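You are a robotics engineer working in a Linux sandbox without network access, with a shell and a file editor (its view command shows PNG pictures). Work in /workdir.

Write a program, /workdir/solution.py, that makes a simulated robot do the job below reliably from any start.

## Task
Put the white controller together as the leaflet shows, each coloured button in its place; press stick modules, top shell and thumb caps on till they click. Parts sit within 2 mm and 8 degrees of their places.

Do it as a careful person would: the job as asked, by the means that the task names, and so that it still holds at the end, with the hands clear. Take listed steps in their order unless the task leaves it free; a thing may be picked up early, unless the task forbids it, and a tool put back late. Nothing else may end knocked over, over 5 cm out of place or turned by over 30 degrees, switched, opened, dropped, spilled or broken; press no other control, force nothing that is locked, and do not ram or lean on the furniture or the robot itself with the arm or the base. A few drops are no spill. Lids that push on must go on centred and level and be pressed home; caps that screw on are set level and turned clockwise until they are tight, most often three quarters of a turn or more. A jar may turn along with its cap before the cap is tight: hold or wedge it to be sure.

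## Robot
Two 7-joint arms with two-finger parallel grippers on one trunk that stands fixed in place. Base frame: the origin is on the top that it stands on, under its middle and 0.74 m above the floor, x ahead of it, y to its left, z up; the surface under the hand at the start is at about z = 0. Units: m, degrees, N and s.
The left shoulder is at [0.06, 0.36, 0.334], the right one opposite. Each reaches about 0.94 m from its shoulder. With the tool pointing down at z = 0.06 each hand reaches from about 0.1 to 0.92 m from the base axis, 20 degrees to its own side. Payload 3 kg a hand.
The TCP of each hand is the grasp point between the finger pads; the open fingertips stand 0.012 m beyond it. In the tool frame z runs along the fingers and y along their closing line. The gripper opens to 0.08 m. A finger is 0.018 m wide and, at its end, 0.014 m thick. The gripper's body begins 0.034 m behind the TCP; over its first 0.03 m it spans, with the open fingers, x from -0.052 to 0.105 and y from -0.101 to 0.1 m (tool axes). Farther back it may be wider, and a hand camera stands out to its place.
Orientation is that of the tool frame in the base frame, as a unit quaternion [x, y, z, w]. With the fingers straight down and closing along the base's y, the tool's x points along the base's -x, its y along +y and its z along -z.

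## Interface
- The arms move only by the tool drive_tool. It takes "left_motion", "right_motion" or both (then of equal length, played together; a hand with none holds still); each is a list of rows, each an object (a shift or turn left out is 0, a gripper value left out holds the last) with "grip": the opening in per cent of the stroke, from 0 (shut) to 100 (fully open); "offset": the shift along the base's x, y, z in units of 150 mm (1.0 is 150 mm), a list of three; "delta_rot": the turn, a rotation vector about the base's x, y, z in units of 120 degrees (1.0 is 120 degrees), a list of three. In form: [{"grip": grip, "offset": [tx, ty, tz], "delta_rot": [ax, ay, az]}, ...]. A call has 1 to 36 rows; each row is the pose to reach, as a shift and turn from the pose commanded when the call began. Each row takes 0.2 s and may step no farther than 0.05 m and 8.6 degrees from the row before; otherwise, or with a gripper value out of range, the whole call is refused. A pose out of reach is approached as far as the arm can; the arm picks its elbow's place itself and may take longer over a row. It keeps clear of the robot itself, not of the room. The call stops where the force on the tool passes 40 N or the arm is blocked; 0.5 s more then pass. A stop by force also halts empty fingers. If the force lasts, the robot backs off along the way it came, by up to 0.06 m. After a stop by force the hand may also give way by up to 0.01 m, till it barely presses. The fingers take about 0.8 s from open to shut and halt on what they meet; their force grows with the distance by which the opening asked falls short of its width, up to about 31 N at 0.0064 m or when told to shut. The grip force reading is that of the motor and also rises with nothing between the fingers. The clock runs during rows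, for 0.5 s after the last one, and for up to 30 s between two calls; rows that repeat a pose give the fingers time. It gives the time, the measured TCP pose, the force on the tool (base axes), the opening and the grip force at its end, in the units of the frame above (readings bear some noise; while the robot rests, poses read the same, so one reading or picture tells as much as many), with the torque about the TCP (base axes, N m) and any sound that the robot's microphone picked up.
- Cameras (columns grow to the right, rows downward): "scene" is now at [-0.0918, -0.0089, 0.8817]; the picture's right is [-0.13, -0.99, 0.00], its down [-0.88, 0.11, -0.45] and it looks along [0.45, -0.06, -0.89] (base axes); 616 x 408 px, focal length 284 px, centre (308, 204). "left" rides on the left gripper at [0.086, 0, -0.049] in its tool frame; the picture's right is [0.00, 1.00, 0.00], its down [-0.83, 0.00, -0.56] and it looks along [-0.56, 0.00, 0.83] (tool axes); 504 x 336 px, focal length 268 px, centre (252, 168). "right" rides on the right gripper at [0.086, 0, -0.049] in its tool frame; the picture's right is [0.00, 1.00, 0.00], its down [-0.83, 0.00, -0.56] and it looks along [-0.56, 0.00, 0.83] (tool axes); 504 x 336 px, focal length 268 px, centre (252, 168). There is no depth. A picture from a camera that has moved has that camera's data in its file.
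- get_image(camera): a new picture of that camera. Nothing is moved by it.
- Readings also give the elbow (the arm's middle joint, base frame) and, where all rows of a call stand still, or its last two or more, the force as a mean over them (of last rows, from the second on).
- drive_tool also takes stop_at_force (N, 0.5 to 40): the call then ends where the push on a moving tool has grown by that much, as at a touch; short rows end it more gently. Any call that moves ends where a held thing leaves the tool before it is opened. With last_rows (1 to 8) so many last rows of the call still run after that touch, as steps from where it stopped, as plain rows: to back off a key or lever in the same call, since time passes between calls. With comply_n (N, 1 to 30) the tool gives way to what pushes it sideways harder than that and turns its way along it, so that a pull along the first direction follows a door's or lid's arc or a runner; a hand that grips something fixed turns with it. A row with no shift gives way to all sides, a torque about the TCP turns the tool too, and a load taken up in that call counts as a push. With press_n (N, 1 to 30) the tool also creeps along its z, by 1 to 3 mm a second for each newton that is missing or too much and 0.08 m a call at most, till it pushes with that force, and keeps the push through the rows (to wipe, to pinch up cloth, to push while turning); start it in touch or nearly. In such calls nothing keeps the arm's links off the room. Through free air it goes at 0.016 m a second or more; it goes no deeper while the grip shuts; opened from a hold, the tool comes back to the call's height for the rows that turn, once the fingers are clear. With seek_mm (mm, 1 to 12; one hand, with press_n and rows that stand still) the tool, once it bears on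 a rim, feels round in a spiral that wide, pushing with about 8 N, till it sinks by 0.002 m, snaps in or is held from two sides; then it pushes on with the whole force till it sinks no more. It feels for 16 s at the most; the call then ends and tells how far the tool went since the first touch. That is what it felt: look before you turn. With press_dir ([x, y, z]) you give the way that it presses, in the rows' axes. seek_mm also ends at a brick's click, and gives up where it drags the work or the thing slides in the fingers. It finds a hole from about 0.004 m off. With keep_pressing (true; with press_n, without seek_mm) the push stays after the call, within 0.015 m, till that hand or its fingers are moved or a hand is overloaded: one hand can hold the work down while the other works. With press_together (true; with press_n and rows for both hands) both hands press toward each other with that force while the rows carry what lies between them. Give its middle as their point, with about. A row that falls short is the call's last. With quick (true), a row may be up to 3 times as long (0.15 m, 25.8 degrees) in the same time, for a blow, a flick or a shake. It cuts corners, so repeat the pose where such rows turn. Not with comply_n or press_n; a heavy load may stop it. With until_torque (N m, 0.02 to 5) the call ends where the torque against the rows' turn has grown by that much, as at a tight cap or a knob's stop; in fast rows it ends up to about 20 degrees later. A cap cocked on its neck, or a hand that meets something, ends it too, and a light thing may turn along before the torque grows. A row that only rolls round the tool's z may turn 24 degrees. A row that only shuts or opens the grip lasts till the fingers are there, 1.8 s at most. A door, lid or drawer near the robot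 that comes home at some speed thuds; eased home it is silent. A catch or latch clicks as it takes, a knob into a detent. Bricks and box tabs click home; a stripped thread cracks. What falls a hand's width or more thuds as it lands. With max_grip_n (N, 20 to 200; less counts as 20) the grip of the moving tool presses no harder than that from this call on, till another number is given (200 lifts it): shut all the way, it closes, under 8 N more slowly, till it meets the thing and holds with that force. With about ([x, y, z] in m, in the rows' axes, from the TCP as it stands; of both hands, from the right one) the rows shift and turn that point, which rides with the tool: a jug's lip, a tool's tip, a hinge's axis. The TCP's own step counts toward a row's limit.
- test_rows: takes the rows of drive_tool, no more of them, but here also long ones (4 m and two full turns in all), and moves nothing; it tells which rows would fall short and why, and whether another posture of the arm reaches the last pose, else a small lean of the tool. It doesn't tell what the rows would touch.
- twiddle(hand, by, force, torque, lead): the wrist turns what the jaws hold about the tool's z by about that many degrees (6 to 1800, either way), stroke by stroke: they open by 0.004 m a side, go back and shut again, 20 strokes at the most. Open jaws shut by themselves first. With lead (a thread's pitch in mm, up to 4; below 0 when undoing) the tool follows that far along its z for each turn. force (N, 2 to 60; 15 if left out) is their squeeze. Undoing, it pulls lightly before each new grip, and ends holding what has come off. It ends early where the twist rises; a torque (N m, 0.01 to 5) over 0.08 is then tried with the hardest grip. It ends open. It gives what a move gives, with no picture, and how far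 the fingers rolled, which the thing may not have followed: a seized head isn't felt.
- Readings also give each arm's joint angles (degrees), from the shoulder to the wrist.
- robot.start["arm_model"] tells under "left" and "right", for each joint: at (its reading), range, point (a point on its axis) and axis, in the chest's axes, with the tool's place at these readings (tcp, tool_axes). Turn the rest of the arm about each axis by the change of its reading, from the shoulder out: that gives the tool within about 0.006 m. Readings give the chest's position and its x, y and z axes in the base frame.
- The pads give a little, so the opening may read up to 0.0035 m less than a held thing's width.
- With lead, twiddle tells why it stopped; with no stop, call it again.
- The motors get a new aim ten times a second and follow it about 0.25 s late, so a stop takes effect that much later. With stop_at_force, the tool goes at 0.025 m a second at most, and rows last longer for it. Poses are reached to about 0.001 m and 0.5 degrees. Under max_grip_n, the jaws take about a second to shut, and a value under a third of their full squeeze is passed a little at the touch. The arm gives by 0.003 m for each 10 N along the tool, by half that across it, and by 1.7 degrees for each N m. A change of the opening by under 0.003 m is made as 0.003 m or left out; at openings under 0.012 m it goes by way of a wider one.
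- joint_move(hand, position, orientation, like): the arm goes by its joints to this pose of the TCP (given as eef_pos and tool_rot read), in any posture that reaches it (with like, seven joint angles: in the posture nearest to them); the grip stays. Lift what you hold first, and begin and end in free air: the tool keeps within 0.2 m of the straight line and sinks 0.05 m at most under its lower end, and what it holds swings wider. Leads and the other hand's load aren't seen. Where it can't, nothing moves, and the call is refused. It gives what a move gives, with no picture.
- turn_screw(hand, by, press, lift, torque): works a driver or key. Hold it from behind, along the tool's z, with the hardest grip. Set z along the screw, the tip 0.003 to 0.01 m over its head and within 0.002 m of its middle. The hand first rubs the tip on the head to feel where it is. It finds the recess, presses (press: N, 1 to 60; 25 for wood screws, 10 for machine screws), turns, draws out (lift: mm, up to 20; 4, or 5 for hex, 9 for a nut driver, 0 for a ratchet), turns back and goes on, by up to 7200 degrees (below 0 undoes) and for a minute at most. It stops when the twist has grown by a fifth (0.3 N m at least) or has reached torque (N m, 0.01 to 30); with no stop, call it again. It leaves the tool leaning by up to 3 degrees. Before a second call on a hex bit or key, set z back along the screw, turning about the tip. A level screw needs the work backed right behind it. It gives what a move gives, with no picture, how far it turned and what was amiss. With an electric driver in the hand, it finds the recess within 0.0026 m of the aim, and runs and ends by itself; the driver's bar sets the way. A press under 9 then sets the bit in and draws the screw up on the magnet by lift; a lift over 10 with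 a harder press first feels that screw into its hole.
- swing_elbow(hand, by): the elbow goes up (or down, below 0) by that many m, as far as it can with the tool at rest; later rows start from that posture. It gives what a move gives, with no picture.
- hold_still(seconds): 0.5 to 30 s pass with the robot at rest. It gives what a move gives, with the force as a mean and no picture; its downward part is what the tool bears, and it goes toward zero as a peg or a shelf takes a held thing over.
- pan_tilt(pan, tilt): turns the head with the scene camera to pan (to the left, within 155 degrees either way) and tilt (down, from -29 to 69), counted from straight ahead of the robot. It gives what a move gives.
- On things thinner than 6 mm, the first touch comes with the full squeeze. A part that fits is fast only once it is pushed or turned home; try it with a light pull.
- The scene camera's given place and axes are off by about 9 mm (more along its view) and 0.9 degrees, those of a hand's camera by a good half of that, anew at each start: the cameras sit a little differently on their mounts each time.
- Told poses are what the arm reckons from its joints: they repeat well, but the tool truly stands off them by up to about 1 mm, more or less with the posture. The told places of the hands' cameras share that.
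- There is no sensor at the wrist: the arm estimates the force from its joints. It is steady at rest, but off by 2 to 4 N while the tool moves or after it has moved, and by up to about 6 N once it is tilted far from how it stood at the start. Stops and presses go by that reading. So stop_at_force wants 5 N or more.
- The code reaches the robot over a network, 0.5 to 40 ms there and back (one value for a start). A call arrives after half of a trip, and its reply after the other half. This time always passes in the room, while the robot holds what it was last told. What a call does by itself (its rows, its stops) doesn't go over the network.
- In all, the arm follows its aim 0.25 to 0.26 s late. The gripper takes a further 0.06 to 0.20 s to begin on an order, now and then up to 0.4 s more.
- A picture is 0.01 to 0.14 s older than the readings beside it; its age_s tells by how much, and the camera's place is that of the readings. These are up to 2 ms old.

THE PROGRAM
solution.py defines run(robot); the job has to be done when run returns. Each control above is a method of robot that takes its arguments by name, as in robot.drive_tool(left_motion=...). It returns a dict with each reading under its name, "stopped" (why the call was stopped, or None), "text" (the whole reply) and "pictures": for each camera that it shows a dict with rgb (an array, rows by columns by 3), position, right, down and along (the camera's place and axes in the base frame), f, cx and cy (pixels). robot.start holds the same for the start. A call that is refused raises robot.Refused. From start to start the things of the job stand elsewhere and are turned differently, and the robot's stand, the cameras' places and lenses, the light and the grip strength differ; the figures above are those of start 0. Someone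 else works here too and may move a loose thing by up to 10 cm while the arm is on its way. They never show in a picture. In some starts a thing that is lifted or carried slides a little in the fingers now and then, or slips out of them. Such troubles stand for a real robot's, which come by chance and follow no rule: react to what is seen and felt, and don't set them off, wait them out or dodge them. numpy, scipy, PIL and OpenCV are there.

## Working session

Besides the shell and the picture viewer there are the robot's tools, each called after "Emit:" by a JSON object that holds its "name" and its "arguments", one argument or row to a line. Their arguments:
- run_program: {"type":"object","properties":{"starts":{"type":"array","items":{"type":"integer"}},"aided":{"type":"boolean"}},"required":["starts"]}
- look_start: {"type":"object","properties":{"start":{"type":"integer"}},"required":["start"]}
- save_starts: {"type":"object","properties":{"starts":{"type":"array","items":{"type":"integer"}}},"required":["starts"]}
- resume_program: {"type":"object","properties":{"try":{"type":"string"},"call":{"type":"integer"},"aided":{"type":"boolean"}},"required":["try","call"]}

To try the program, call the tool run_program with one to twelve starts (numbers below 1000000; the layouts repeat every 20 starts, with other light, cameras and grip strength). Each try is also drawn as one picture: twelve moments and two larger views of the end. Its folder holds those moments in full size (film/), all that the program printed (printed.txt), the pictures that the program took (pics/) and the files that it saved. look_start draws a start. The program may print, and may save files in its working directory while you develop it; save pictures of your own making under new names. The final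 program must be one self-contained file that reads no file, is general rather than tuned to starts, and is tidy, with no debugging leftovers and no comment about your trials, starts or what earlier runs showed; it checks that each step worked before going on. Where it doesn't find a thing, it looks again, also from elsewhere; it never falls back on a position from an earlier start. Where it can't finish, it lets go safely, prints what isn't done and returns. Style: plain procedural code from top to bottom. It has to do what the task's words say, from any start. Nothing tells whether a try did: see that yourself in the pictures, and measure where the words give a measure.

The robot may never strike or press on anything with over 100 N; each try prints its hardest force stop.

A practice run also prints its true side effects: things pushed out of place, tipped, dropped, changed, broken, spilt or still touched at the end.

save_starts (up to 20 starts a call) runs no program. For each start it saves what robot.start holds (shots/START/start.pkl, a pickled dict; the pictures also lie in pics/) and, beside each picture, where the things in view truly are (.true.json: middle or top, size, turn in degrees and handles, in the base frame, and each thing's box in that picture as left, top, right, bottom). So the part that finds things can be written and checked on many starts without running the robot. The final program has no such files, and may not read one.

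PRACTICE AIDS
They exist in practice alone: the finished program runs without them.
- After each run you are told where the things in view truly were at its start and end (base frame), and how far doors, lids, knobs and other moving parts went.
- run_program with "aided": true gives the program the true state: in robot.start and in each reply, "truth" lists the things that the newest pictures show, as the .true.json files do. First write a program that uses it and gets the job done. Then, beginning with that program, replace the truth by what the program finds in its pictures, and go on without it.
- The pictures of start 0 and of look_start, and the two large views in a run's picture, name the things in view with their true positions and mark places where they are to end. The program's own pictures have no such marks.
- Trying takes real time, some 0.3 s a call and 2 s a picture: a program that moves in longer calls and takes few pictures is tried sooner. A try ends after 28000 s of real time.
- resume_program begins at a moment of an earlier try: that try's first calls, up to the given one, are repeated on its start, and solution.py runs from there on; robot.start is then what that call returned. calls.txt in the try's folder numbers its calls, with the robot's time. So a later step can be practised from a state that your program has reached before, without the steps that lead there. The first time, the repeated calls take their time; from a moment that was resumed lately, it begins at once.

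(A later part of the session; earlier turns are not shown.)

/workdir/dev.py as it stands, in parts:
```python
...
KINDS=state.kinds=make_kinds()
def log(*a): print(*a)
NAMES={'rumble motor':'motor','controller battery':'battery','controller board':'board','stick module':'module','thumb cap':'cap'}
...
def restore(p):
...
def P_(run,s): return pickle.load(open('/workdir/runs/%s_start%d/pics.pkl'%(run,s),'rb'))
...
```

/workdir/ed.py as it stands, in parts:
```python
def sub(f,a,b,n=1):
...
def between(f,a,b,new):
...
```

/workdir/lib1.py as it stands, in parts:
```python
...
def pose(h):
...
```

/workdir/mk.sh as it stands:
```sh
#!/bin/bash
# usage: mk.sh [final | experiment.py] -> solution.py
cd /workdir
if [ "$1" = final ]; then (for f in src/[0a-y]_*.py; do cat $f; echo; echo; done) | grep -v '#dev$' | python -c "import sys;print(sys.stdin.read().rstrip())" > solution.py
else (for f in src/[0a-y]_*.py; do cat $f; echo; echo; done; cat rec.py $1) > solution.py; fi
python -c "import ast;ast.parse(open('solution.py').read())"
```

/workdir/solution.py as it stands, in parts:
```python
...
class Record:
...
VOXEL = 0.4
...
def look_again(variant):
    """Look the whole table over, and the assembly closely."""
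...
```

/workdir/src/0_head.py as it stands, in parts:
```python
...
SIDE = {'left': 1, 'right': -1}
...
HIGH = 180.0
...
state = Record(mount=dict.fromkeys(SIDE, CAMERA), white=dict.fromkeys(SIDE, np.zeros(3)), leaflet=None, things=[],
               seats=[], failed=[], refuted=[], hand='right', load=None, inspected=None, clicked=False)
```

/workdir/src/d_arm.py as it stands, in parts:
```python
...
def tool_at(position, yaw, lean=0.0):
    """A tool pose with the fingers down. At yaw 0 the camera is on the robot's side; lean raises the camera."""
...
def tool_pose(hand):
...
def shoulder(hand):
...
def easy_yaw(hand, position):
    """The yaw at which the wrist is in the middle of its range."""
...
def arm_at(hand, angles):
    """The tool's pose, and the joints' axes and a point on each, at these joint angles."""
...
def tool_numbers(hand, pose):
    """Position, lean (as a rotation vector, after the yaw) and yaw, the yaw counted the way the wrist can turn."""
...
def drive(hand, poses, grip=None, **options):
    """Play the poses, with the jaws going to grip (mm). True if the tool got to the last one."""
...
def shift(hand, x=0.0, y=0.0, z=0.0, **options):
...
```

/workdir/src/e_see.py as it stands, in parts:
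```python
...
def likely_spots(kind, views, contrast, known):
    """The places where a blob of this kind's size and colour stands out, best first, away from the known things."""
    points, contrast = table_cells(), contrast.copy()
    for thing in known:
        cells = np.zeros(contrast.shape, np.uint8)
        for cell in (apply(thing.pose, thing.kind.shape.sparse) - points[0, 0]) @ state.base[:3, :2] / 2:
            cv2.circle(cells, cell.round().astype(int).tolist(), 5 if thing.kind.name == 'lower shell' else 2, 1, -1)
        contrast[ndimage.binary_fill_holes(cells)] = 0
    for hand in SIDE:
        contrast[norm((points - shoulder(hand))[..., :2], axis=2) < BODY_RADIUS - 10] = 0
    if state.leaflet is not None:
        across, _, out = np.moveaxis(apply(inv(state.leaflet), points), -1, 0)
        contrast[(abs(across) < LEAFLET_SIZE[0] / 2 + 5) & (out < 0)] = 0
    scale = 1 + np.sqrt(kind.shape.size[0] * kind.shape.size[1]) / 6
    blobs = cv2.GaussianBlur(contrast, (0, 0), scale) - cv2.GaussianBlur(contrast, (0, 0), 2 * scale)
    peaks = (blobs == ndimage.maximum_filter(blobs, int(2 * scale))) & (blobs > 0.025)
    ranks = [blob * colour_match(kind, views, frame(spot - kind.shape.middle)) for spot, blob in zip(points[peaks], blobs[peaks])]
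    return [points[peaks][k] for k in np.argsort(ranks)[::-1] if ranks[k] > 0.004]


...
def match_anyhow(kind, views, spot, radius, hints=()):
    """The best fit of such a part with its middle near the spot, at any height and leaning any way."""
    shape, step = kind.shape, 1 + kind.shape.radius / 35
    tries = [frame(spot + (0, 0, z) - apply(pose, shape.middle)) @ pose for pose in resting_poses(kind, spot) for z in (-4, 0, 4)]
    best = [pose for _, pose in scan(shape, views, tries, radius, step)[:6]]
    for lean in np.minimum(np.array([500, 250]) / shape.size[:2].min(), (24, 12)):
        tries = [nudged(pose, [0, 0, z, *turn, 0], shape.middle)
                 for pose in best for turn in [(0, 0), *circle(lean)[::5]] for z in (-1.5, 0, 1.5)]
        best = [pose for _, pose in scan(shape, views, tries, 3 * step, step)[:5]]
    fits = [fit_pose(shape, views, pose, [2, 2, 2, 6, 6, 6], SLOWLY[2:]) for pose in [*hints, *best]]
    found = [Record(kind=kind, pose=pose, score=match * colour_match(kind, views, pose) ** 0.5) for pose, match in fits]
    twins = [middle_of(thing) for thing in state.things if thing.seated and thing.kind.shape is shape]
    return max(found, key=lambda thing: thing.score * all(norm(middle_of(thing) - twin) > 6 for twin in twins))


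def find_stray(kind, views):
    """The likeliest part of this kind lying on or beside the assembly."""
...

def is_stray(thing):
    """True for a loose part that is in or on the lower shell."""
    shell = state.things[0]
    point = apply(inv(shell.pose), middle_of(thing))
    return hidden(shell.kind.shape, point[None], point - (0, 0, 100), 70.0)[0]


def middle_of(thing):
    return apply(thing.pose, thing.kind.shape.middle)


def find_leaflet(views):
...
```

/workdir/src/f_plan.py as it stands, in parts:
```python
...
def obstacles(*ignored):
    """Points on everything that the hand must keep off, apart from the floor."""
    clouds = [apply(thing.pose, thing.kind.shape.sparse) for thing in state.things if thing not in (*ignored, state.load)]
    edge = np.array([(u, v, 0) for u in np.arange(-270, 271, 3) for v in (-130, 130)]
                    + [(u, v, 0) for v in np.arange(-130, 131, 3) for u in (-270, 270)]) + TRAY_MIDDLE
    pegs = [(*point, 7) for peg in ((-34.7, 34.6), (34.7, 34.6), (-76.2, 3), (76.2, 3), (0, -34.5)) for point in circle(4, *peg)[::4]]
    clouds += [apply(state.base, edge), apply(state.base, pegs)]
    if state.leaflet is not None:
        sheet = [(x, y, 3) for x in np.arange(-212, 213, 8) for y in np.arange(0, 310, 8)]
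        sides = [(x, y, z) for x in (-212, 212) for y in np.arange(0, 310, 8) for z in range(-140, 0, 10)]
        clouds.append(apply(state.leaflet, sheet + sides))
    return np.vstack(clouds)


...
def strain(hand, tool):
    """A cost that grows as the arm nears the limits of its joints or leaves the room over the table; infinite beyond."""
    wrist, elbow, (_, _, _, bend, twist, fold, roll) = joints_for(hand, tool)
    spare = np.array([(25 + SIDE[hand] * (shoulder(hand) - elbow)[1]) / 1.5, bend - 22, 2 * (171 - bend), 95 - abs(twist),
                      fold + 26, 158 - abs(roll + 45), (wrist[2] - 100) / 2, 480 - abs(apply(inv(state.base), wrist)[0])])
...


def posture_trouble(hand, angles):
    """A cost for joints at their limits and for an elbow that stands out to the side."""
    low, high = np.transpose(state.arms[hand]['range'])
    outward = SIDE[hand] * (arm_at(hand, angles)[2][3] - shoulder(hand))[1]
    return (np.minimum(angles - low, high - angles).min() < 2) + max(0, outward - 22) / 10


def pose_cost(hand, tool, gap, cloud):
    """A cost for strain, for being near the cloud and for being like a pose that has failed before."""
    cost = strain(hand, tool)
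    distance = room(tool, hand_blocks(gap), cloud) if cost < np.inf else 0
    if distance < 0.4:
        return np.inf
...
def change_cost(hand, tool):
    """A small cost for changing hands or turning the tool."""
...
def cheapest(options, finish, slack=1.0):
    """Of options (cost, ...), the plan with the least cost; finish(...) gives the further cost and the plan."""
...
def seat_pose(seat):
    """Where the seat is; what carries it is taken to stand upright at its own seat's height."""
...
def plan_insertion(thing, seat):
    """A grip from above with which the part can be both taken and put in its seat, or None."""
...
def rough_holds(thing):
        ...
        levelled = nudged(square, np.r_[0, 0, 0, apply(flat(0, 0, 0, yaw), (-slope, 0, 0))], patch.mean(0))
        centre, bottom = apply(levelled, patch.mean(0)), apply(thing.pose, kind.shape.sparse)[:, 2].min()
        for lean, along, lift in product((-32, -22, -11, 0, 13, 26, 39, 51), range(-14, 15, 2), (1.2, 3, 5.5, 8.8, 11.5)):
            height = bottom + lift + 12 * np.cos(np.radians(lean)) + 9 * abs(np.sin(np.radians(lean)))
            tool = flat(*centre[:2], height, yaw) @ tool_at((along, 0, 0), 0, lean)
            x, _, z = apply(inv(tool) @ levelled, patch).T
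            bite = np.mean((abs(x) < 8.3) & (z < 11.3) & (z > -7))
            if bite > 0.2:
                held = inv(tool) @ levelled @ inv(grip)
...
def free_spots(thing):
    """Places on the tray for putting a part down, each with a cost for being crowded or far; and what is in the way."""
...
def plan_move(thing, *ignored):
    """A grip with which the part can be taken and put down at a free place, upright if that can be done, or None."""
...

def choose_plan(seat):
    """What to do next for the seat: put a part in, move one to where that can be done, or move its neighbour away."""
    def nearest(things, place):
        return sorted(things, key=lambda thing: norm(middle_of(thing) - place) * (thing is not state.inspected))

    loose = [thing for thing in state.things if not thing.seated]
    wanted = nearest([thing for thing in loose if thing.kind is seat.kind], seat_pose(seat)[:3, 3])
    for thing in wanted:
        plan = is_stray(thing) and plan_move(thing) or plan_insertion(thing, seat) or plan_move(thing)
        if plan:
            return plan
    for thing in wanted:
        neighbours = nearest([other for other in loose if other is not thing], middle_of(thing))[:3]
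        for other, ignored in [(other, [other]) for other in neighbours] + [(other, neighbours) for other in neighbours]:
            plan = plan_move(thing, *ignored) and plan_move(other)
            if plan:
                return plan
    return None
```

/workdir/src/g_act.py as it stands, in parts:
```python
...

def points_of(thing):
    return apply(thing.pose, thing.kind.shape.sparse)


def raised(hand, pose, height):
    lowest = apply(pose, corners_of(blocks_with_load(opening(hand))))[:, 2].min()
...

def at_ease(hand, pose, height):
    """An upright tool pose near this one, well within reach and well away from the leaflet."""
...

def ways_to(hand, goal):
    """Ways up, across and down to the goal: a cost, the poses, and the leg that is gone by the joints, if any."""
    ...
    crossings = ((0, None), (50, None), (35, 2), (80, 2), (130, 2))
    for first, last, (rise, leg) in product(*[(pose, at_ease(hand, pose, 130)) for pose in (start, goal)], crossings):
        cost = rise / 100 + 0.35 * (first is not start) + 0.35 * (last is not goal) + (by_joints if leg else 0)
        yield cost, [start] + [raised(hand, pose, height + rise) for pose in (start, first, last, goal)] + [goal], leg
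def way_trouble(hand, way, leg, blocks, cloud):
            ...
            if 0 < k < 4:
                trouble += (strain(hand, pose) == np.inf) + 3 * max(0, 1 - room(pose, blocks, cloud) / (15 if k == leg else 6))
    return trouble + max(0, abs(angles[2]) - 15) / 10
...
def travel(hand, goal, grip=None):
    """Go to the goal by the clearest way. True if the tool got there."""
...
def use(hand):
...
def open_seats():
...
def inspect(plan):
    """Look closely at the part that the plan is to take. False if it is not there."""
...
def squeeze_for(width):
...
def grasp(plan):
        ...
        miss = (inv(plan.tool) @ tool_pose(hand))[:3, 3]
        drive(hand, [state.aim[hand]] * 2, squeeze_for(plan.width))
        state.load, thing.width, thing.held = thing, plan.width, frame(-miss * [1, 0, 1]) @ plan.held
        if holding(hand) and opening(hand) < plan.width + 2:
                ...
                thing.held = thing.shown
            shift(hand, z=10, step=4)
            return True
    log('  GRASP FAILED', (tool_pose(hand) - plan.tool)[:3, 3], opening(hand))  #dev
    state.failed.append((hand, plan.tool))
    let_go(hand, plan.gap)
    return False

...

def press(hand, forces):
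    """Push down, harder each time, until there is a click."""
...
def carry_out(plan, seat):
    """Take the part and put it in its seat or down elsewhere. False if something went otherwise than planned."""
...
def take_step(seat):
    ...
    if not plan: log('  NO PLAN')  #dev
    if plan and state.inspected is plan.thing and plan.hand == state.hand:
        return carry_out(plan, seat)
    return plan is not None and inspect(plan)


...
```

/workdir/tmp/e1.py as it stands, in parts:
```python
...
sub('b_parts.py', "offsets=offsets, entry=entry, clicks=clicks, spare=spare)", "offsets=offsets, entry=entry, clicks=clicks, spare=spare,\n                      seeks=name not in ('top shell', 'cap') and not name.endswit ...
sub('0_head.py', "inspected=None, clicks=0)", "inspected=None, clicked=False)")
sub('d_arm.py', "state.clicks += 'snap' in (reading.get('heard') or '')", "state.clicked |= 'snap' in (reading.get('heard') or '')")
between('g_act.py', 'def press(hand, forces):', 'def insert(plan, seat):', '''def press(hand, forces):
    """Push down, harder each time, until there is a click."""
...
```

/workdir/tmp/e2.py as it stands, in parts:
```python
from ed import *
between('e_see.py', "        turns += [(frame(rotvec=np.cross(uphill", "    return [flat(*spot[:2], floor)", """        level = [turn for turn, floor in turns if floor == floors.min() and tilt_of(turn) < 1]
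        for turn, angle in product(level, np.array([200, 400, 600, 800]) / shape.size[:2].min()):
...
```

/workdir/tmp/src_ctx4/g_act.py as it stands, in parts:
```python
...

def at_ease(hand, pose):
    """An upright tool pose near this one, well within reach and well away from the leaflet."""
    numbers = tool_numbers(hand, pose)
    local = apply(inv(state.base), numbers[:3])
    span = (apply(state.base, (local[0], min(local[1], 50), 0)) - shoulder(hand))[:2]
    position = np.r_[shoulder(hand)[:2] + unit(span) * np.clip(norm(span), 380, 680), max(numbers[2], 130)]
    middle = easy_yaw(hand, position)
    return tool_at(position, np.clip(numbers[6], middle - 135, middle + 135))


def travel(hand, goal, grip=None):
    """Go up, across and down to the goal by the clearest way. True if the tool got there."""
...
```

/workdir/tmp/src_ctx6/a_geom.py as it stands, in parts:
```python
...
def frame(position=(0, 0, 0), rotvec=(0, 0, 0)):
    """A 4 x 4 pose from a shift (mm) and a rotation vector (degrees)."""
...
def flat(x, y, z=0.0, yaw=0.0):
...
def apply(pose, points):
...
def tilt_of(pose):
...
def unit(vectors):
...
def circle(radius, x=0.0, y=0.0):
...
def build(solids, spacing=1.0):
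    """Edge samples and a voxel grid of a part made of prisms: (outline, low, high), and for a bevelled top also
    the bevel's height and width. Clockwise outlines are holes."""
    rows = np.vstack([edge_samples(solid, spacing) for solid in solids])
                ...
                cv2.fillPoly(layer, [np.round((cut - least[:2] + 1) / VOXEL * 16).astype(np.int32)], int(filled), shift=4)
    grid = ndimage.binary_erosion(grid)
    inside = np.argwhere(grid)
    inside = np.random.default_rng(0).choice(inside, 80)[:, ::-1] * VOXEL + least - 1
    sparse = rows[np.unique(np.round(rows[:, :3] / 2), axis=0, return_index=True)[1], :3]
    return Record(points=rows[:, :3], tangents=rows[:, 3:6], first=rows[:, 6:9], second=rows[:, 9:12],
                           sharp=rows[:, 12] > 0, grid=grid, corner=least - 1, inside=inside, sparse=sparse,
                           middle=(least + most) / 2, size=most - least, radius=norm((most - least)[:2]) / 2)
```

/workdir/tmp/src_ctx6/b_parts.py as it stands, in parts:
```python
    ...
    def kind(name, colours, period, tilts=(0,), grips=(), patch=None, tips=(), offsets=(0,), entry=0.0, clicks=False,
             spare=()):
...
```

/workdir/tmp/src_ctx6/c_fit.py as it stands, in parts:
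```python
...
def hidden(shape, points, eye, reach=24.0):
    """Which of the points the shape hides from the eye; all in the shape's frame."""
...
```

```bash
cd /workdir && sed -n 146,151p runs/026_start8/calls.txt | cut -c1-600; grep -h "BUMP\|#.*drive  .*'stopped'" runs/025_start*/log.txt | cut -c1-170; python v.py 026 2 1:131,133,135 8:142,144,177,179,181,228 >/dev/null; echo
```

```text
146 230.0 s drive_tool
147 231.3 s drive_tool
148 232.2 s drive_tool
149 233.1 s drive_tool
150 234.2 s drive_tool
151 235.6 s drive_tool
      #212 r drive  [273.5 226.   54.8] err [-0.8 -4.  22.9] F [3.6, -1.2, 0.5] gap 38.8 [ 60  37  10 110 -11  34 -58] {'stopped': 'stopped in r'}
      #291 r drive  [ 283.2 -111.7   74.9] err [-18.3  27.1  28.5] F [3.1, -2.3, 3.3] gap 26.2 [ -48   30   76  167   16   10 -114] {'stopped': 'stopped in r', 'the right
      #628 r drive  [310.6 135.1  70. ] err [-11.6  49.1 -33. ] F [2.8, -1.0, -1.5] gap 10.5 [ 63  27   0 126   0  28 -26] {'stopped': 'stopped in r'}
      #139 r drive  [ 419.5 -150.1   67.3] err [-0.7  4.1 32.3] F [0.0, -1.9, -1.2] gap 18.7 [ -37   27   56  150   12   21 -116] {'stopped': 'stopped in r', 'the right f
      #140 r drive  [ 408.2 -141.2   66.4] err [ 7.9 -7.  31.4] F [0.7, -1.3, -0.9] gap 18.7 [ -39   29   58  151   14   20 -116] {'stopped': 'stopped in r', 'the right f
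      #141 r drive  [ 409.2 -144.1   67. ] err [-12.8  48.3  32. ] F [0.8, -0.9, -1.6] gap 18.7 [ -39   28   58  150   12   23 -118] {'stopped': 'stopped in r', 'the righ
      #148 r drive  [273.2 229.5  19.2] err [ 0.1 -0.   0.1] F [-1.2, -1.8, 2.3] gap 52.6 [ 54  44  16 107 -21  33  -6] {'stopped': 'stopped in r'}
      #231 l drive  [322.7 -58.6  69.3] err [  38.  -103.1  -15.1] F [0.7, -1.1, 1.2] gap 0.0 [  56   20    1  138   -2   22 -140] {'stopped': 'stopped in r'}
```

View /workdir/tmp/v.png

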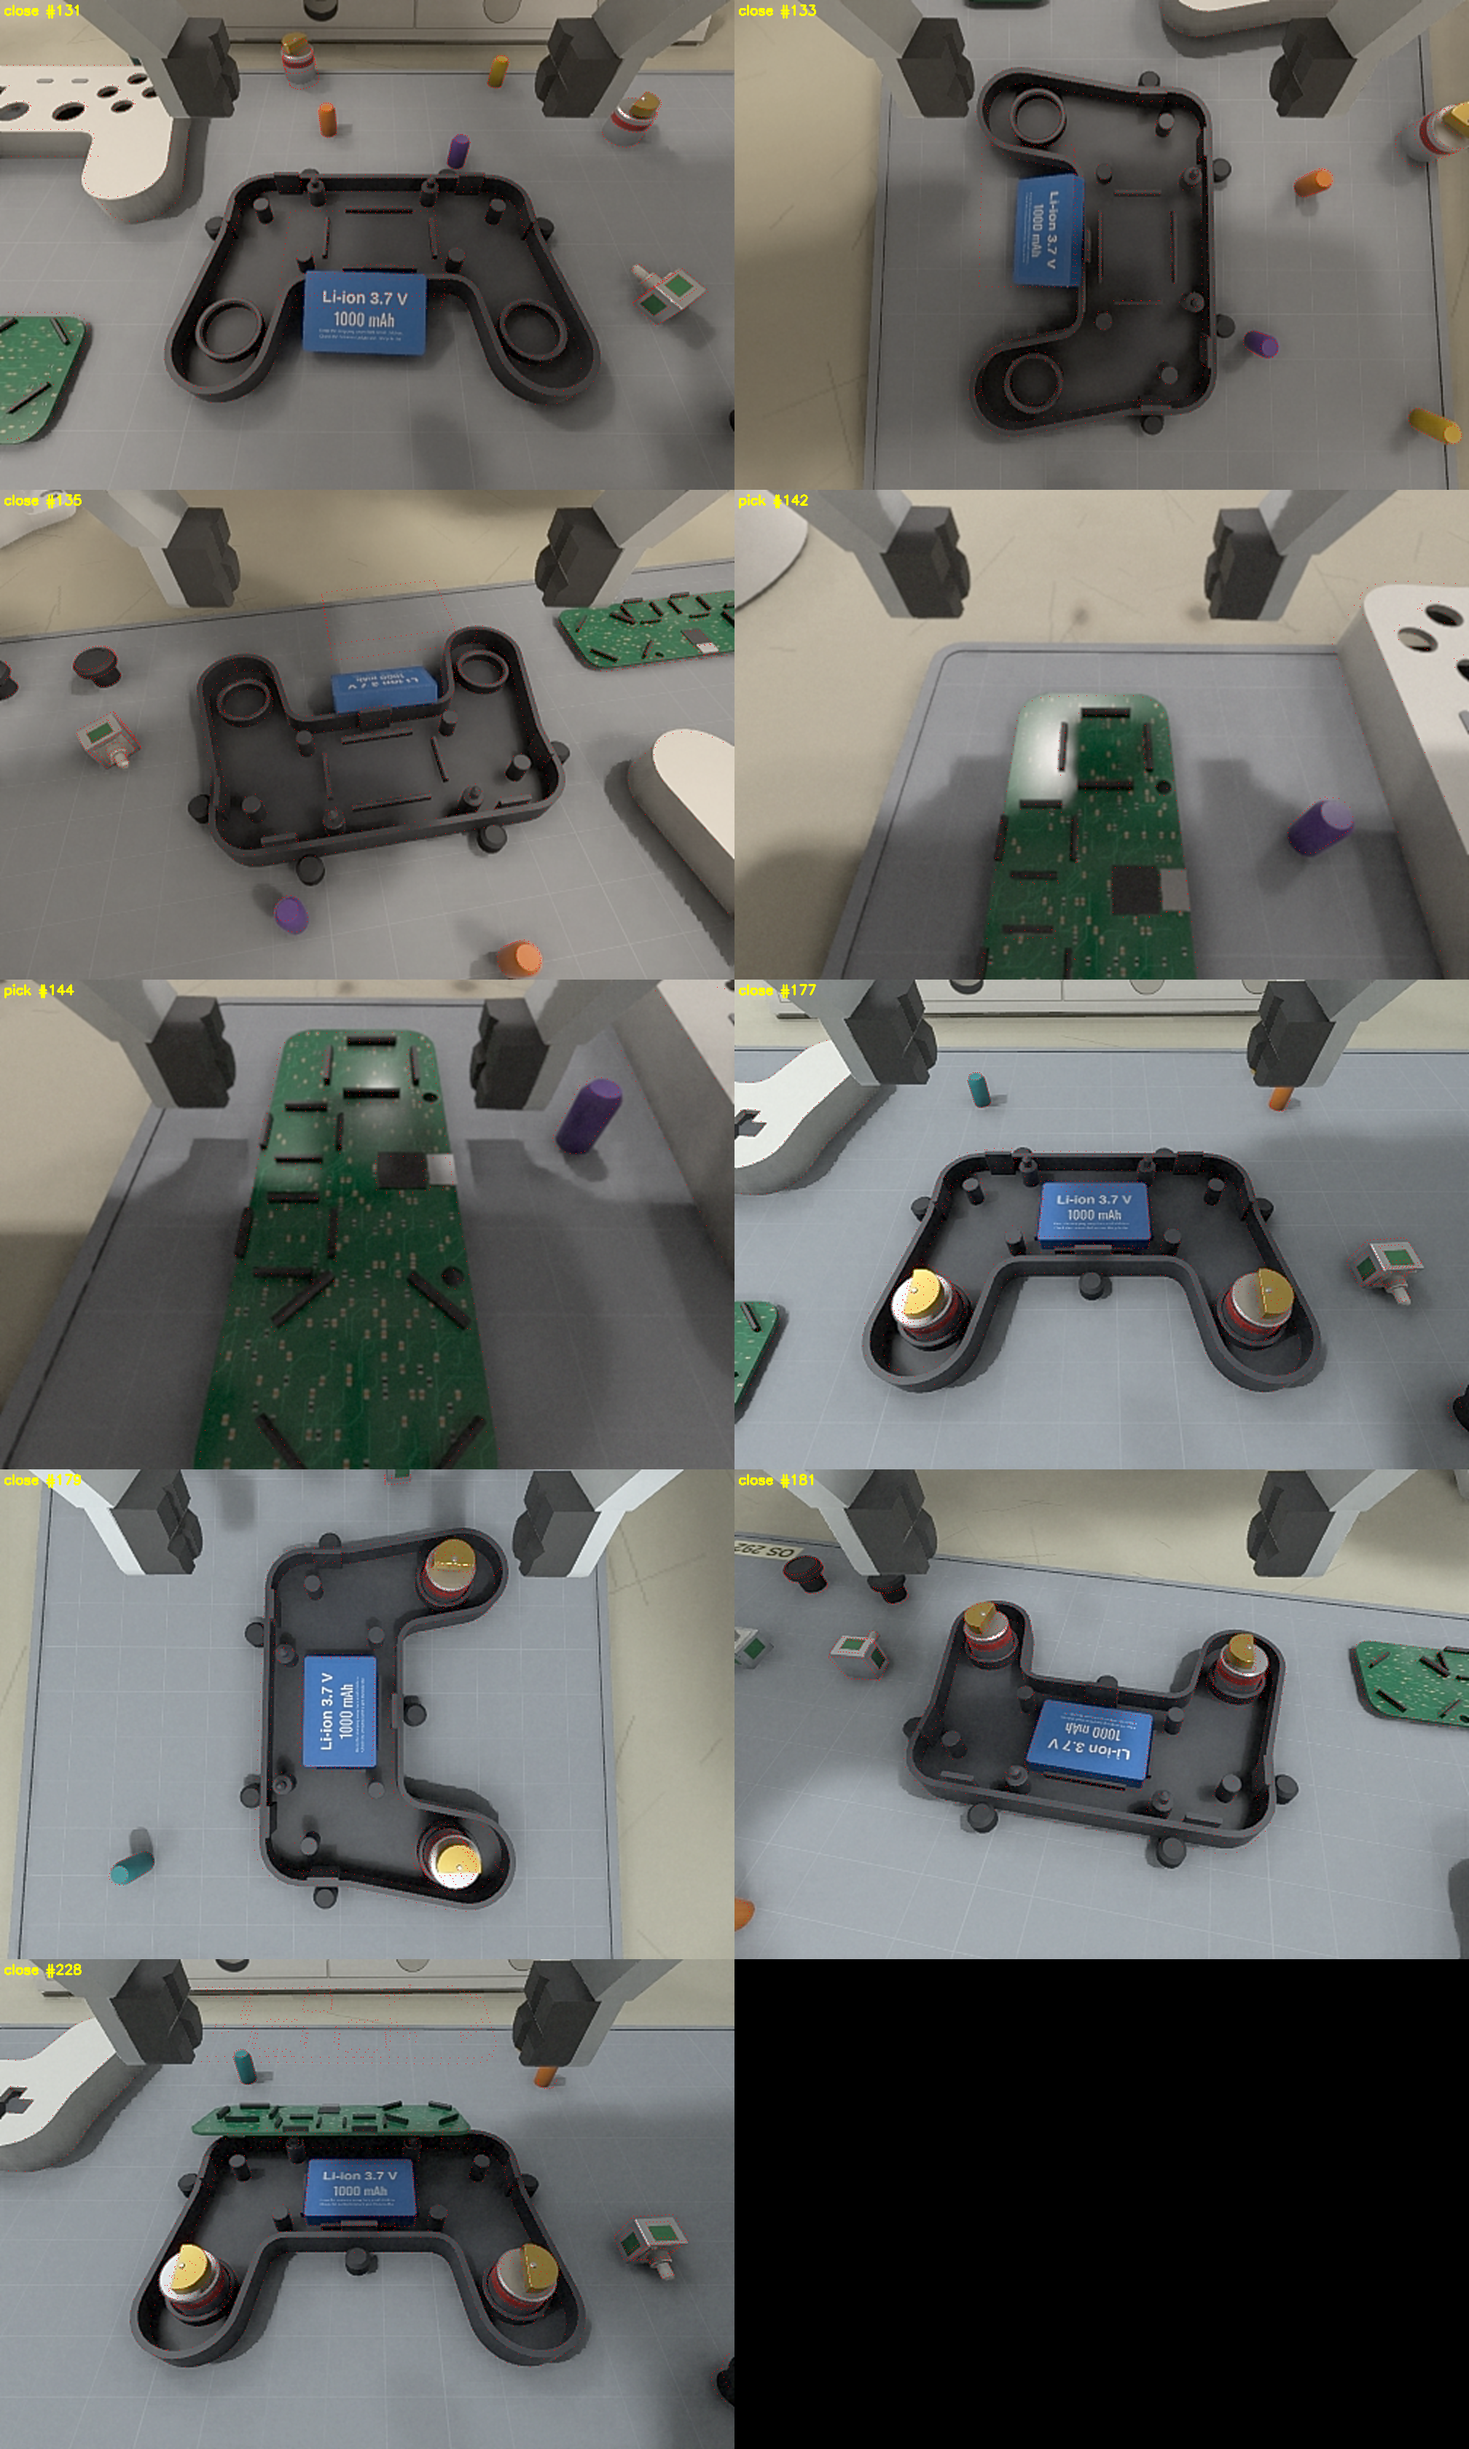

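```bash
cd /workdir && python - <<'EOF'
from ed import *
sub('f_plan.py',"bend - 22, 2 *","bend - 30, 2 *")
between('f_plan.py','def posture_trouble(','def pose_cost(','''def posture_trouble(hand, angles):
    """A cost for an arm that is at its limits or near the table's ends, and for a right elbow that stands out toward
    the wall."""
    low, high = np.transpose(state.arms[hand]['range'])
    elbow, wrist = arm_at(hand, angles)[2][3:5]
    spare = min(*(angles - low), *(high - angles), angles[3] - 30, 480 - abs(apply(inv(state.base), wrist)[0]))
    return (spare < 2) + max(0, shoulder('right')[1] - elbow[1] - 22) / 10


''')
sub('g_act.py',"trouble += (strain(hand, pose) == np.inf) + 3 * max(","trouble += 3 * max(")
sub('g_act.py','''    for first, last, (rise, leg) in product(*[(pose, at_ease(hand, pose, 130)) for pose in (start, goal)], crossings):
''','''    ends = [[pose, at_ease(hand, pose, 130)] if pose[2, 3] < HIGH else [pose] for pose in (start, goal)]
    for first, last, (rise, leg) in product(*ends, crossings):
''')
between('g_act.py','def at_ease(','def ways_to(','''def at_ease(hand, pose):
    """An upright tool pose near this one, well within reach and well away from the leaflet."""
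    numbers = tool_numbers(hand, pose)
    local = apply(inv(state.base), numbers[:3])
    span = (apply(state.base, (local[0], min(local[1], 50), 0)) - shoulder(hand))[:2]
    position = np.r_[shoulder(hand)[:2] + unit(span) * np.clip(norm(span), 420, 680), 130]
    middle = easy_yaw(hand, position)
    return tool_at(position, np.clip(numbers[6], middle - 135, middle + 135))


''')
sub('g_act.py',"at_ease(hand, pose, 130)","at_ease(hand, pose)")
sub('g_act.py','''        drive(hand, [state.aim[hand]] * 2, squeeze_for(plan.width))
        state.load''','''        if not drive(hand, [state.aim[hand]] * 2, squeeze_for(plan.width)):
            shift(hand, z=0.7, grip=squeeze_for(plan.width), rest=3)
        state.load''')
between('e_see.py','def is_stray(','def middle_of(','''def is_stray(thing):
    """True for a loose part that lies in the lower shell, on it or against it."""
    shell = state.things[0]
    return hidden(shell.kind.shape, apply(inv(shell.pose), points_of(thing)), np.array([0, 0, -1e6]), 70.0).any()


def points_of(thing):
    return apply(thing.pose, thing.kind.shape.sparse)


''')
sub('g_act.py','''def points_of(thing):
    return apply(thing.pose, thing.kind.shape.sparse)


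''','')
sub('f_plan.py',"apply(thing.pose, thing.kind.shape.sparse) for thing in state.things","points_of(thing) for thing in state.things")
sub('f_plan.py',"apply(thing.pose, kind.shape.sparse)[:, 2].min()","points_of(thing)[:, 2].min()")
sub('e_see.py',"(apply(thing.pose, thing.kind.shape.sparse) - points[0, 0])","(points_of(thing) - points[0, 0])")
sub('e_see.py',"for lean in np.minimum(np.array([500, 250]) / shape.size[:2].min(), (24, 12)):","for lean in (20, 10, 5):")
sub('f_plan.py','''            x, _, z = apply(inv(tool) @ levelled, patch).T
            bite = np.mean((abs(x) < 8.3) & (z < 11.3) & (z > -7))
''','''            x, _, z = np.moveaxis(apply(inv(tool), faces), -1, 0)
            bite = ((abs(x) < 8.3) & (z < 11.3) & (z > -7)).mean(1).min()
''')
sub('f_plan.py','''        for lean, along, lift in product(''','''        faces = [apply(levelled, patch)] + [apply(square, patch + (0, side * width / 2, 0)) for side in (-1, 1)]
        for lean, along, lift in product(''')
sub('f_plan.py','''def choose_plan(seat):''','''def plan_drag(thing):
    """The hand, the tool pose with its shut fingertips on the part and the shift that draws it toward free room; or None."""
    points, middle, cloud, clutter = points_of(thing), middle_of(thing), obstacles(thing), free_spots(thing)[1]
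    way = max(circle(28), key=lambda way: np.minimum(clutter.query(points[:, :2] + way)[0], 15).mean())
    top = points[norm((points - middle)[:, :2], axis=1) < 17, 2].max(initial=middle[2])
    tools = [tool_at((*middle[:2], top + 12), yaw) for yaw in range(0, 360, 30)]
    return cheapest([(change_cost(hand, tool), hand, tool) for hand in SIDE for tool in tools], lambda hand, tool: (
        pose_cost(hand, tool, 0, cloud) + pose_cost(hand, flat(*way) @ tool, 0, cloud), (hand, tool, way)))[1]


def wanted_for(seat):
    """The loose parts that fit the seat, the one looked at last or else the nearest first."""
    things = [thing for thing in state.things if not thing.seated and thing.kind is seat.kind]
    return sorted(things, key=lambda thing: norm(middle_of(thing) - seat_pose(seat)[:3, 3]) * (thing is not state.inspected))


def choose_plan(seat):''')
between('f_plan.py','def choose_plan(seat):',None,'''def choose_plan(seat):
    """What to do next for the seat: put a part in, move one to where that can be done, or move its neighbour away.
    A part that lies on the assembly is moved off it before all else."""
    for thing in filter(is_stray, wanted_for(seat)):
        return plan_move(thing) or plan_insertion(thing, seat)
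    for thing in wanted_for(seat):
        plan = plan_insertion(thing, seat) or plan_move(thing)
        if plan:
            return plan
    for thing in wanted_for(seat):
        others = [other for other in state.things if not other.seated and other is not thing]
        neighbours = sorted(others, key=lambda other: norm(middle_of(other) - middle_of(thing)))[:3]
        for other, ignored in [(other, [other]) for other in neighbours] + [(other, neighbours) for other in neighbours]:
            plan = plan_move(thing, *ignored) and plan_move(other)
            if plan:
                return plan
    return None
''')
sub('g_act.py','''def press(hand, forces):''','''def drag(hand, tool, way):
    """Draw a part that cannot be gripped where it lies a little way, under the shut fingertips."""
    use(hand)
    log('  DRAG', tool_numbers(hand, tool), way)  #dev
    if travel(hand, frame((0, 0, 12)) @ tool, 0):
        shift(hand, z=-20, step=2, stop_at_force=6)
        shift(hand, *way, step=2, press_n=6)
        state.aim[hand] = tool_pose(hand)
        shift(hand, z=25, step=8)


def press(hand, forces):''')
sub('g_act.py','''    if plan and state.inspected is plan.thing and plan.hand == state.hand:
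        return carry_out(plan, seat)
    return plan is not None and inspect(plan)
''','''    if plan and state.misses < 3:
        return carry_out(plan, seat) if state.inspected is plan.thing and plan.hand == state.hand else inspect(plan)
    state.misses = 0
    stroke = wanted_for(seat) and plan_drag(plan.thing if plan else wanted_for(seat)[0])
    if stroke:
        drag(*stroke)
    return False
''')
sub('g_act.py','''            shift(hand, z=10, step=4)
            return True
''','''            shift(hand, z=10, step=4)
            state.misses = 0
            return True
''')
sub('g_act.py','''    state.failed.append((hand, plan.tool))
    let_go''','''    state.failed.append((hand, plan.tool))
    state.misses += 1
    let_go''')
sub('0_head.py',"clicked=False)","clicked=False, misses=0)")
EOF
cat > t25.py <<'EOF'
from dev import *
import sys, dev
run,s=sys.argv[1],int(sys.argv[2]); P=P_(run,s); C=[p for p in P if p['name']=='close']
for k in map(int,sys.argv[3:]):
    V=[restore(p) for p in C[3*k:3*k+3]]; seat=open_seats()[0]; kind=seat.kind
    state.things=[t for t in state.things if t.seated or t.kind is not kind]
    t0=time.time(); f=find_stray(kind,V); f.seated=False; state.things.append(f)
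    T=min([t for p in C[3*k:3*k+3] for t in p['truth'] if NAMES.get(t['name'],t['name'])==kind.name],key=lambda t:norm(1000*np.array(t['centre'])-middle_of(f)),default=None)
    print(k,C[3*k]['call'],kind.name,middle_of(f),'tilt %.0f score %.2f'%(tilt_of(f.pose),f.score),'stray',is_stray(f),'truth',T and (T['centre'],T['tilt']),'%.0fs'%(time.time()-t0))
    t0=time.time(); plan=choose_plan(seat); print('   plan',plan and (plan.hand,tool_numbers(plan.hand,plan.tool),plan.gap),'%.0fs'%(time.time()-t0)); d=plan_drag(f); print('   drag',d and (d[0],tool_numbers(*d[:2]),d[2]))
EOF
python t25.py 026 1 0; python t25.py 026 8 1 2 3 4 5
```

```text
0 131 battery [296.18 -63.83  17.3 ] tilt 29 score 0.78 stray True truth ([0.296, -0.064, 0.018], 29) 7s
   plan None 8s
   drag ('right', array([296.18, -63.83,  40.08,   0.  ,   0.  ,   0.  , 180.  ]), array([-27.66,  -4.38]))
1 228 board [376.08  42.11  19.  ] tilt 28 score 0.65 stray True truth ([0.376, 0.042, 0.019], 28) 7s
   plan None 0s
   drag ('left', array([ 376.08,   42.11,   41.67,    0.  ,    0.  ,    0.  , -180.  ]), array([ 24.95, -12.71]))
2 263 board [375.05  40.64  22.89] tilt 27 score 0.31 stray True truth ([0.376, 0.042, 0.019], 28) 8s
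   plan None 0s
   drag ('right', array([375.05,  40.64,  45.25,   0.  ,   0.  ,   0.  , 180.  ]), array([ 24.95, -12.71]))
3 306 board [377.37  42.14  18.92] tilt 27 score 0.66 stray True truth ([0.377, 0.042, 0.018], 27) 7s
   plan None 0s
   drag ('left', array([ 377.37,   42.14,   41.35,    0.  ,    0.  ,    0.  , -180.  ]), array([ 24.95, -12.71]))
4 348 board [377.74  40.61  22.33] tilt 24 score 0.29 stray True truth ([0.377, 0.042, 0.018], 27) 7s
   plan ('right', array([377.23,  38.59,  23.71,   0.  ,   0.  ,   0.  ,  88.03]), 56.3) 1s
   drag ('right', array([377.74,  40.61,  43.98,   0.  ,   0.  ,   0.  , 180.  ]), array([ 24.95, -12.71]))
5 381 board [376.91  42.03  18.23] tilt 25 score 0.60 stray True truth ([0.377, 0.042, 0.018], 27) 7s
   plan ('left', array([376.48,  40.03,  19.96,   0.  ,   0.  ,   0.  , -89.41]), 56.3) 0s
   drag ('left', array([ 376.91,   42.03,   40.03,    0.  ,    0.  ,    0.  , -180.  ]), array([ 24.95, -12.71]))
```

```bash
cd /workdir && python - <<'EOF'
from ed import *
between('a_geom.py','''    grid = ndimage.binary_erosion(grid)''',None,'''    grid = ndimage.binary_erosion(grid)
    cells = np.argwhere(grid)[:, ::-1]
    tops = np.argwhere(grid[:-1, ::10, ::10] & ~grid[1:, ::10, ::10])[:, ::-1] * [10, 10, 1] * VOXEL + least - 1
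    corners = rows[np.unique(np.round(rows[:, :3] / 2), axis=0, return_index=True)[1], :3]
    return Record(points=rows[:, :3], tangents=rows[:, 3:6], first=rows[:, 6:9], second=rows[:, 9:12], sharp=rows[:, 12] > 0,
                  grid=grid, corner=least - 1, inside=np.random.default_rng(0).choice(cells, 80) * VOXEL + least - 1,
                  sparse=np.vstack([corners, tops]), middle=(least + most) / 2, size=most - least,
                  radius=norm((most - least)[:2]) / 2)
''')
sub('a_geom.py','''    """Edge samples and a voxel grid of a part made of prisms: (outline, low, high), and for a bevelled top also
    the bevel's height and width. Clockwise outlines are holes."""''','''    """Edge samples, a voxel grid, points inside and sparse points on the outside of a part made of prisms: (outline, low,
    high), and for a bevelled top also the bevel's height and width. Clockwise outlines are holes."""''')
sub('e_see.py',"    for lean in (20, 10, 5):\n","    for lean in (20, 10, 5):\n")
sub('e_see.py',"for z in (-1.5, 0, 1.5)]\n        best","for z in (-lean / 4, 0, lean / 4)]\n        best")
EOF
python t25.py 026 8 1 2 3 4 5 6 7 | grep -v drag; python -c "
from dev import *
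for k in KINDS.values(): print(k.name,len(k.shape.sparse),end='; ')"; python resume.py 026 1 135; cat >> solution.py <<'EOF'
def experiment(): look_again(1)
EOF
```

```text
1 228 board [376.08  42.11  19.  ] tilt 28 score 0.65 stray True truth ([0.376, 0.042, 0.019], 28) 7s
   plan None 0s
2 263 board [376.31  41.27  19.13] tilt 28 score 0.55 stray True truth ([0.376, 0.042, 0.019], 28) 7s
   plan None 0s
3 306 board [377.37  42.13  18.92] tilt 27 score 0.65 stray True truth ([0.377, 0.042, 0.018], 27) 8s
   plan None 0s
4 348 board [377.46  41.3   18.98] tilt 27 score 0.56 stray True truth ([0.377, 0.042, 0.018], 27) 8s
   plan None 0s
5 381 board [377.67  42.11  18.39] tilt 27 score 0.59 stray True truth ([0.377, 0.042, 0.018], 27) 8s
   plan None 0s
6 420 board [377.58  41.22  18.79] tilt 27 score 0.54 stray True truth ([0.377, 0.042, 0.018], 27) 8s
   plan None 0s
7 453 board [377.97  42.26  18.13] tilt 27 score 0.57 stray True truth ([0.377, 0.042, 0.018], 27) 8s
   plan None 0s
lower shell 4036; top shell 2219; board 1177; battery 272; motor 502; module 304; direction pad 285; button pad 693; cap 218; teal button 150; yellow button 150; purple button 150; orange button 150; resume at call 135 close
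```

Emit:
{"name": "resume_program", "arguments": {
  "try": "026_start1",
  "call": 135,
  "aided": true
}}

```text
start 1: the program ran to its end; ended at 1021 s after 535 calls; force stops 0; side effects: none; picture: runs/027_start1/film.png
truly, at the start (base frame, m): controller battery middle [0.469, -0.274, 0.011], turned 41.0 degrees; controller board middle [0.273, 0.11, 0.011], turned -90.0 degrees; button pad middle [0.277, -0.406, 0.003], turned -101.0 degrees; direction pad middle [0.348, -0.424, 0.009], turned -78.0 degrees; top shell middle [0.397, 0.11, 0.016], turned -90.0 degrees; controller leaflet middle [0.613, -0.098, 0.133], turned -90.0 degrees; work tray middle [0.345, -0.07, 0.008], turned -90.0 degrees; lower shell middle [0.316, -0.07, 0.017], turned -90.0 degrees; seal tester lid middle [0.95, -0.391, 0.282], turned to -0.0 degrees (shut 0.0, open 100.0); seal tester middle [0.95, -0.396, 0.197], turned -180.0 degrees
truly, at the end (base frame, m): controller board middle [0.339, -0.069, 0.022], turned -90.0 degrees; button pad middle [0.343, -0.111, 0.026], turned -90.0 degrees; teal button middle [0.342, -0.099, 0.033], turned -8.0 degrees; direction pad middle [0.342, -0.028, 0.032], turned -89.0 degrees; stick module middle [0.326, -0.085, 0.034], turned -89.0 degrees; stick module middle [0.325, -0.055, 0.034], turned -90.0 degrees; top shell middle [0.316, -0.07, 0.029], turned -90.0 degrees; thumb cap middle [0.325, -0.055, 0.046], turned -92.0 degrees; thumb cap middle [0.326, -0.085, 0.046], turned -76.0 degrees; seal tester power switch middle [0.855, -0.255, 0.198], turned to -12.0 degrees (shut -12.0, open 12.0); seal tester lid middle [0.95, -0.391, 0.282], turned to -0.0 degrees (shut 0.0, open 100.0); controller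 leaflet middle [0.613, -0.098, 0.133], turned -90.0 degrees; seal tester middle [0.95, -0.396, 0.197], turned -180.0 degrees; phone middle [0.95, -0.1, 0.145], turned 87.0 degrees
truly, parts that move: seal tester lid turns from 0 (shut) to 100 (open) degrees: -0 at the start, -0 to -0 on the way, -0 at the end; seal tester power switch turns from -12 (shut) to 12 (open) degrees: -12 at the start, -12 to -12 on the way, -12 at the end
```

```bash
cd /workdir; grep -n -A12 "DRAG" runs/027_start1/log.txt | cut -c1-200 | head -30; python audit.py 027; grep -E "in place|stray" runs/027_start1/log.txt; grep -h " way " runs/027_start*/log.txt | awk '{print $2,$3}' | sort | uniq -c | sort -k2 -n | tail -30; python elb.py 027
```

```text
55:  DRAG [ 298.19  -63.07   42.45    0.      0.      0.   -180.  ] [-27.66  -4.38]
56-  way 0.0 rows [106, 106, 106, 55, 55, 54] j3 0
57-      #169 l drive  [298.2 -62.6  54. ] err [ 0.   0.5 -0.4] F [0.2, -1.1, 1.7] gap 0.0 [  58   22    3  139   -3   19 -117] 
58-      #170 l drive {'stop_at_force': 6} [297.8 -63.3  39.7] err [-0.4 -0.2  5.3] F [0.5, -0.8, 0.3] gap 0.0 [  58   24    2  138   -4   17 -117] {'stopped': 'stopped in r'}
59-      #171 l drive {'press_n': 6} [270.1 -67.   29.4] err [ -0.    0.7 -10.3] F [1.2, -0.8, 0.9] gap 0.0 [  60   25    3  140   -4   15 -113] 
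60-      #172 l drive  [270.2 -67.7  53.6] err [ 0.1 -0.7 -0.8] F [0.2, -1.1, -1.2] gap 0.0 [  60   21    4  141   -4   18 -113] 
61-  way -1.1 joints [54, 90, 90, 191, 191, 191] j3 4
62-      #173 l drive  [270.3 -67.2  89.4] err [ 0.2 -0.2 -0.6] F [0.5, -2.0, -1.5] gap 79.9 [  58   15    5  142   -4   23 -114] 
63-      #174 l swing [299.6 239.8 190.4] err [-0.4  0.  -0.4] F [0.4, -2.4, -2.7] gap 79.9 [ 39 -24   1 166 -26  61 -33] 
64-      #175 l drive  [299.6 239.7 190.4] err [-0.4 -0.1 -0.4] F [0.4, -2.5, -2.8] gap 79.9 [ 39 -24   1 166 -26  61 -33] 
65-  way -1.1 joints [191, 191, 191, 191, 191, 191] j3 1
66-      #177 l drive  [299.6 239.7 190.3] err [-0.4 -0.1 -0.5] F [0.4, -2.5, -2.8] gap 79.9 [ 39 -24   1 166 -26  61 -33] 
67-      #178 l swing [299.7  99.5 190.9] err [-0.3 -0.3  0.1] F [-0.8, -0.5, -1.7] gap 79.9 [ 53  -6   2 146 -18  66 -23] 
--
116:  DRAG [ 284.52  -65.43   34.45    0.      0.      0.   -180.  ] [-28.   0.]
117-  way -1.1 joints [420, 420, 420, 90, 90, 46] j3 -1
118-      #207 l drive  [500.3 419.8 419.9] err [ 0.3 -0.2 -0.1] F [0.7, -1.7, -1.9] gap 0.0 [ -7 -21  -1 127   0  74 -52] 
119-      #208 l swing [284.3 -65.6  90.1] err [-0.2 -0.2  0.1] F [2.1, -1.7, 0.5] gap 0.0 [  60   16    2  141   -1   24 -117] 
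120-      #209 l drive  [284.5 -65.5  46.1] err [-0.  -0.1 -0.3] F [-0.5, -0.4, 0.2] gap 0.0 [  60   23    2  140   -2   18 -116] 
121-      #210 l drive {'stop_at_force': 6} [284.7 -65.6  33.5] err [ 0.2 -0.2  7.1] F [-0.9, -1.5, 2.0] gap 0.0 [  60   25    2  139   -3   16 -116] {'stopped': 'stopped in r'}
122-      #211 l drive {'press_n': 6} [258.1 -66.   26.8] err [ 1.4 -0.4 -6.7] F [5.4, 0.4, 9.5] gap 0.0 [  62   25    2  141   -4   14 -112] 
123-      #212 l drive  [256.  -65.1  49.3] err [-2.1  0.9 -2.5] F [1.0, -0.1, -1.1] gap 0.0 [  61   21    3  142   -4   17 -112] 
124-  way -1.1 joints [52, 90, 90, 191, 191, 191] j3 3
125-      #213 l drive  [256.4 -64.8  87. ] err [-1.7  1.2 -3. ] F [1.2, -1.4, -0.3] gap 79.9 [  60   15    4  144   -3   22 -113] 
126-      #214 l swing [410.  119.8 191.1] err [0.  0.  0.3] F [-0.1, -2.9, -2.2] gap 79.9 [ 47   3  -4 136 -24  64 -32] 
127-      #215 l drive  [409.9 119.7 191. ] err [-0.1 -0.1  0.2] F [-0.4, -2.6, -2.7] gap 79.9 [ 47   3  -4 136 -24  64 -32] 
128-  way -1.1 joints [191, 191, 191, 191, 191, 191] j3 -4
027_start1 snaps 5 surveys 3 | battery:NO PLAN; battery:NO PLAN; battery:seek [-1.36 -0.05 0.2 ]
      moto(0,-0 z22 y1 t0) moto(-1,1 z22 y-1 t0) 13
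  stray battery [298.19 -63.07  18.59] tilt 35 score 0.75
  stray battery [284.52 -65.43  14.66] tilt 15 score 0.83
  stray battery [274.88 -66.91  10.96] tilt 0 score 0.81
  in place direction pad 0.62 0.96 [0.71 0.4  0.06] 1.6
  in place teal button 0.63 0.80 [0.64 0.27 0.25] 2.7
  in place yellow button 0.77 0.55 [ 0.19 -0.3   0.3 ] 0.3
  in place purple button 0.65 0.96 [-0.32  0.25  0.16] 0.1
  in place orange button 0.72 0.62 [0.23 0.37 0.2 ] 0.5
     23 -1.1 joints
     42 0.0 rows
      1 0.1 rows
      3 0.3 rows
      1 0.5 rows
      1 0.6 rows
      4 0.8 joints
      1 0.9 rows
      2 1.4 joints
      3 2.1 joints
runs/027_start1/log.txt min -365 0 of 46
```

```bash
cd /workdir && sed -i 's/< 0.3:/< 0.25:/' exp/drop.py && ./mk.sh exp/drop.py
```

```text
(no output)
```

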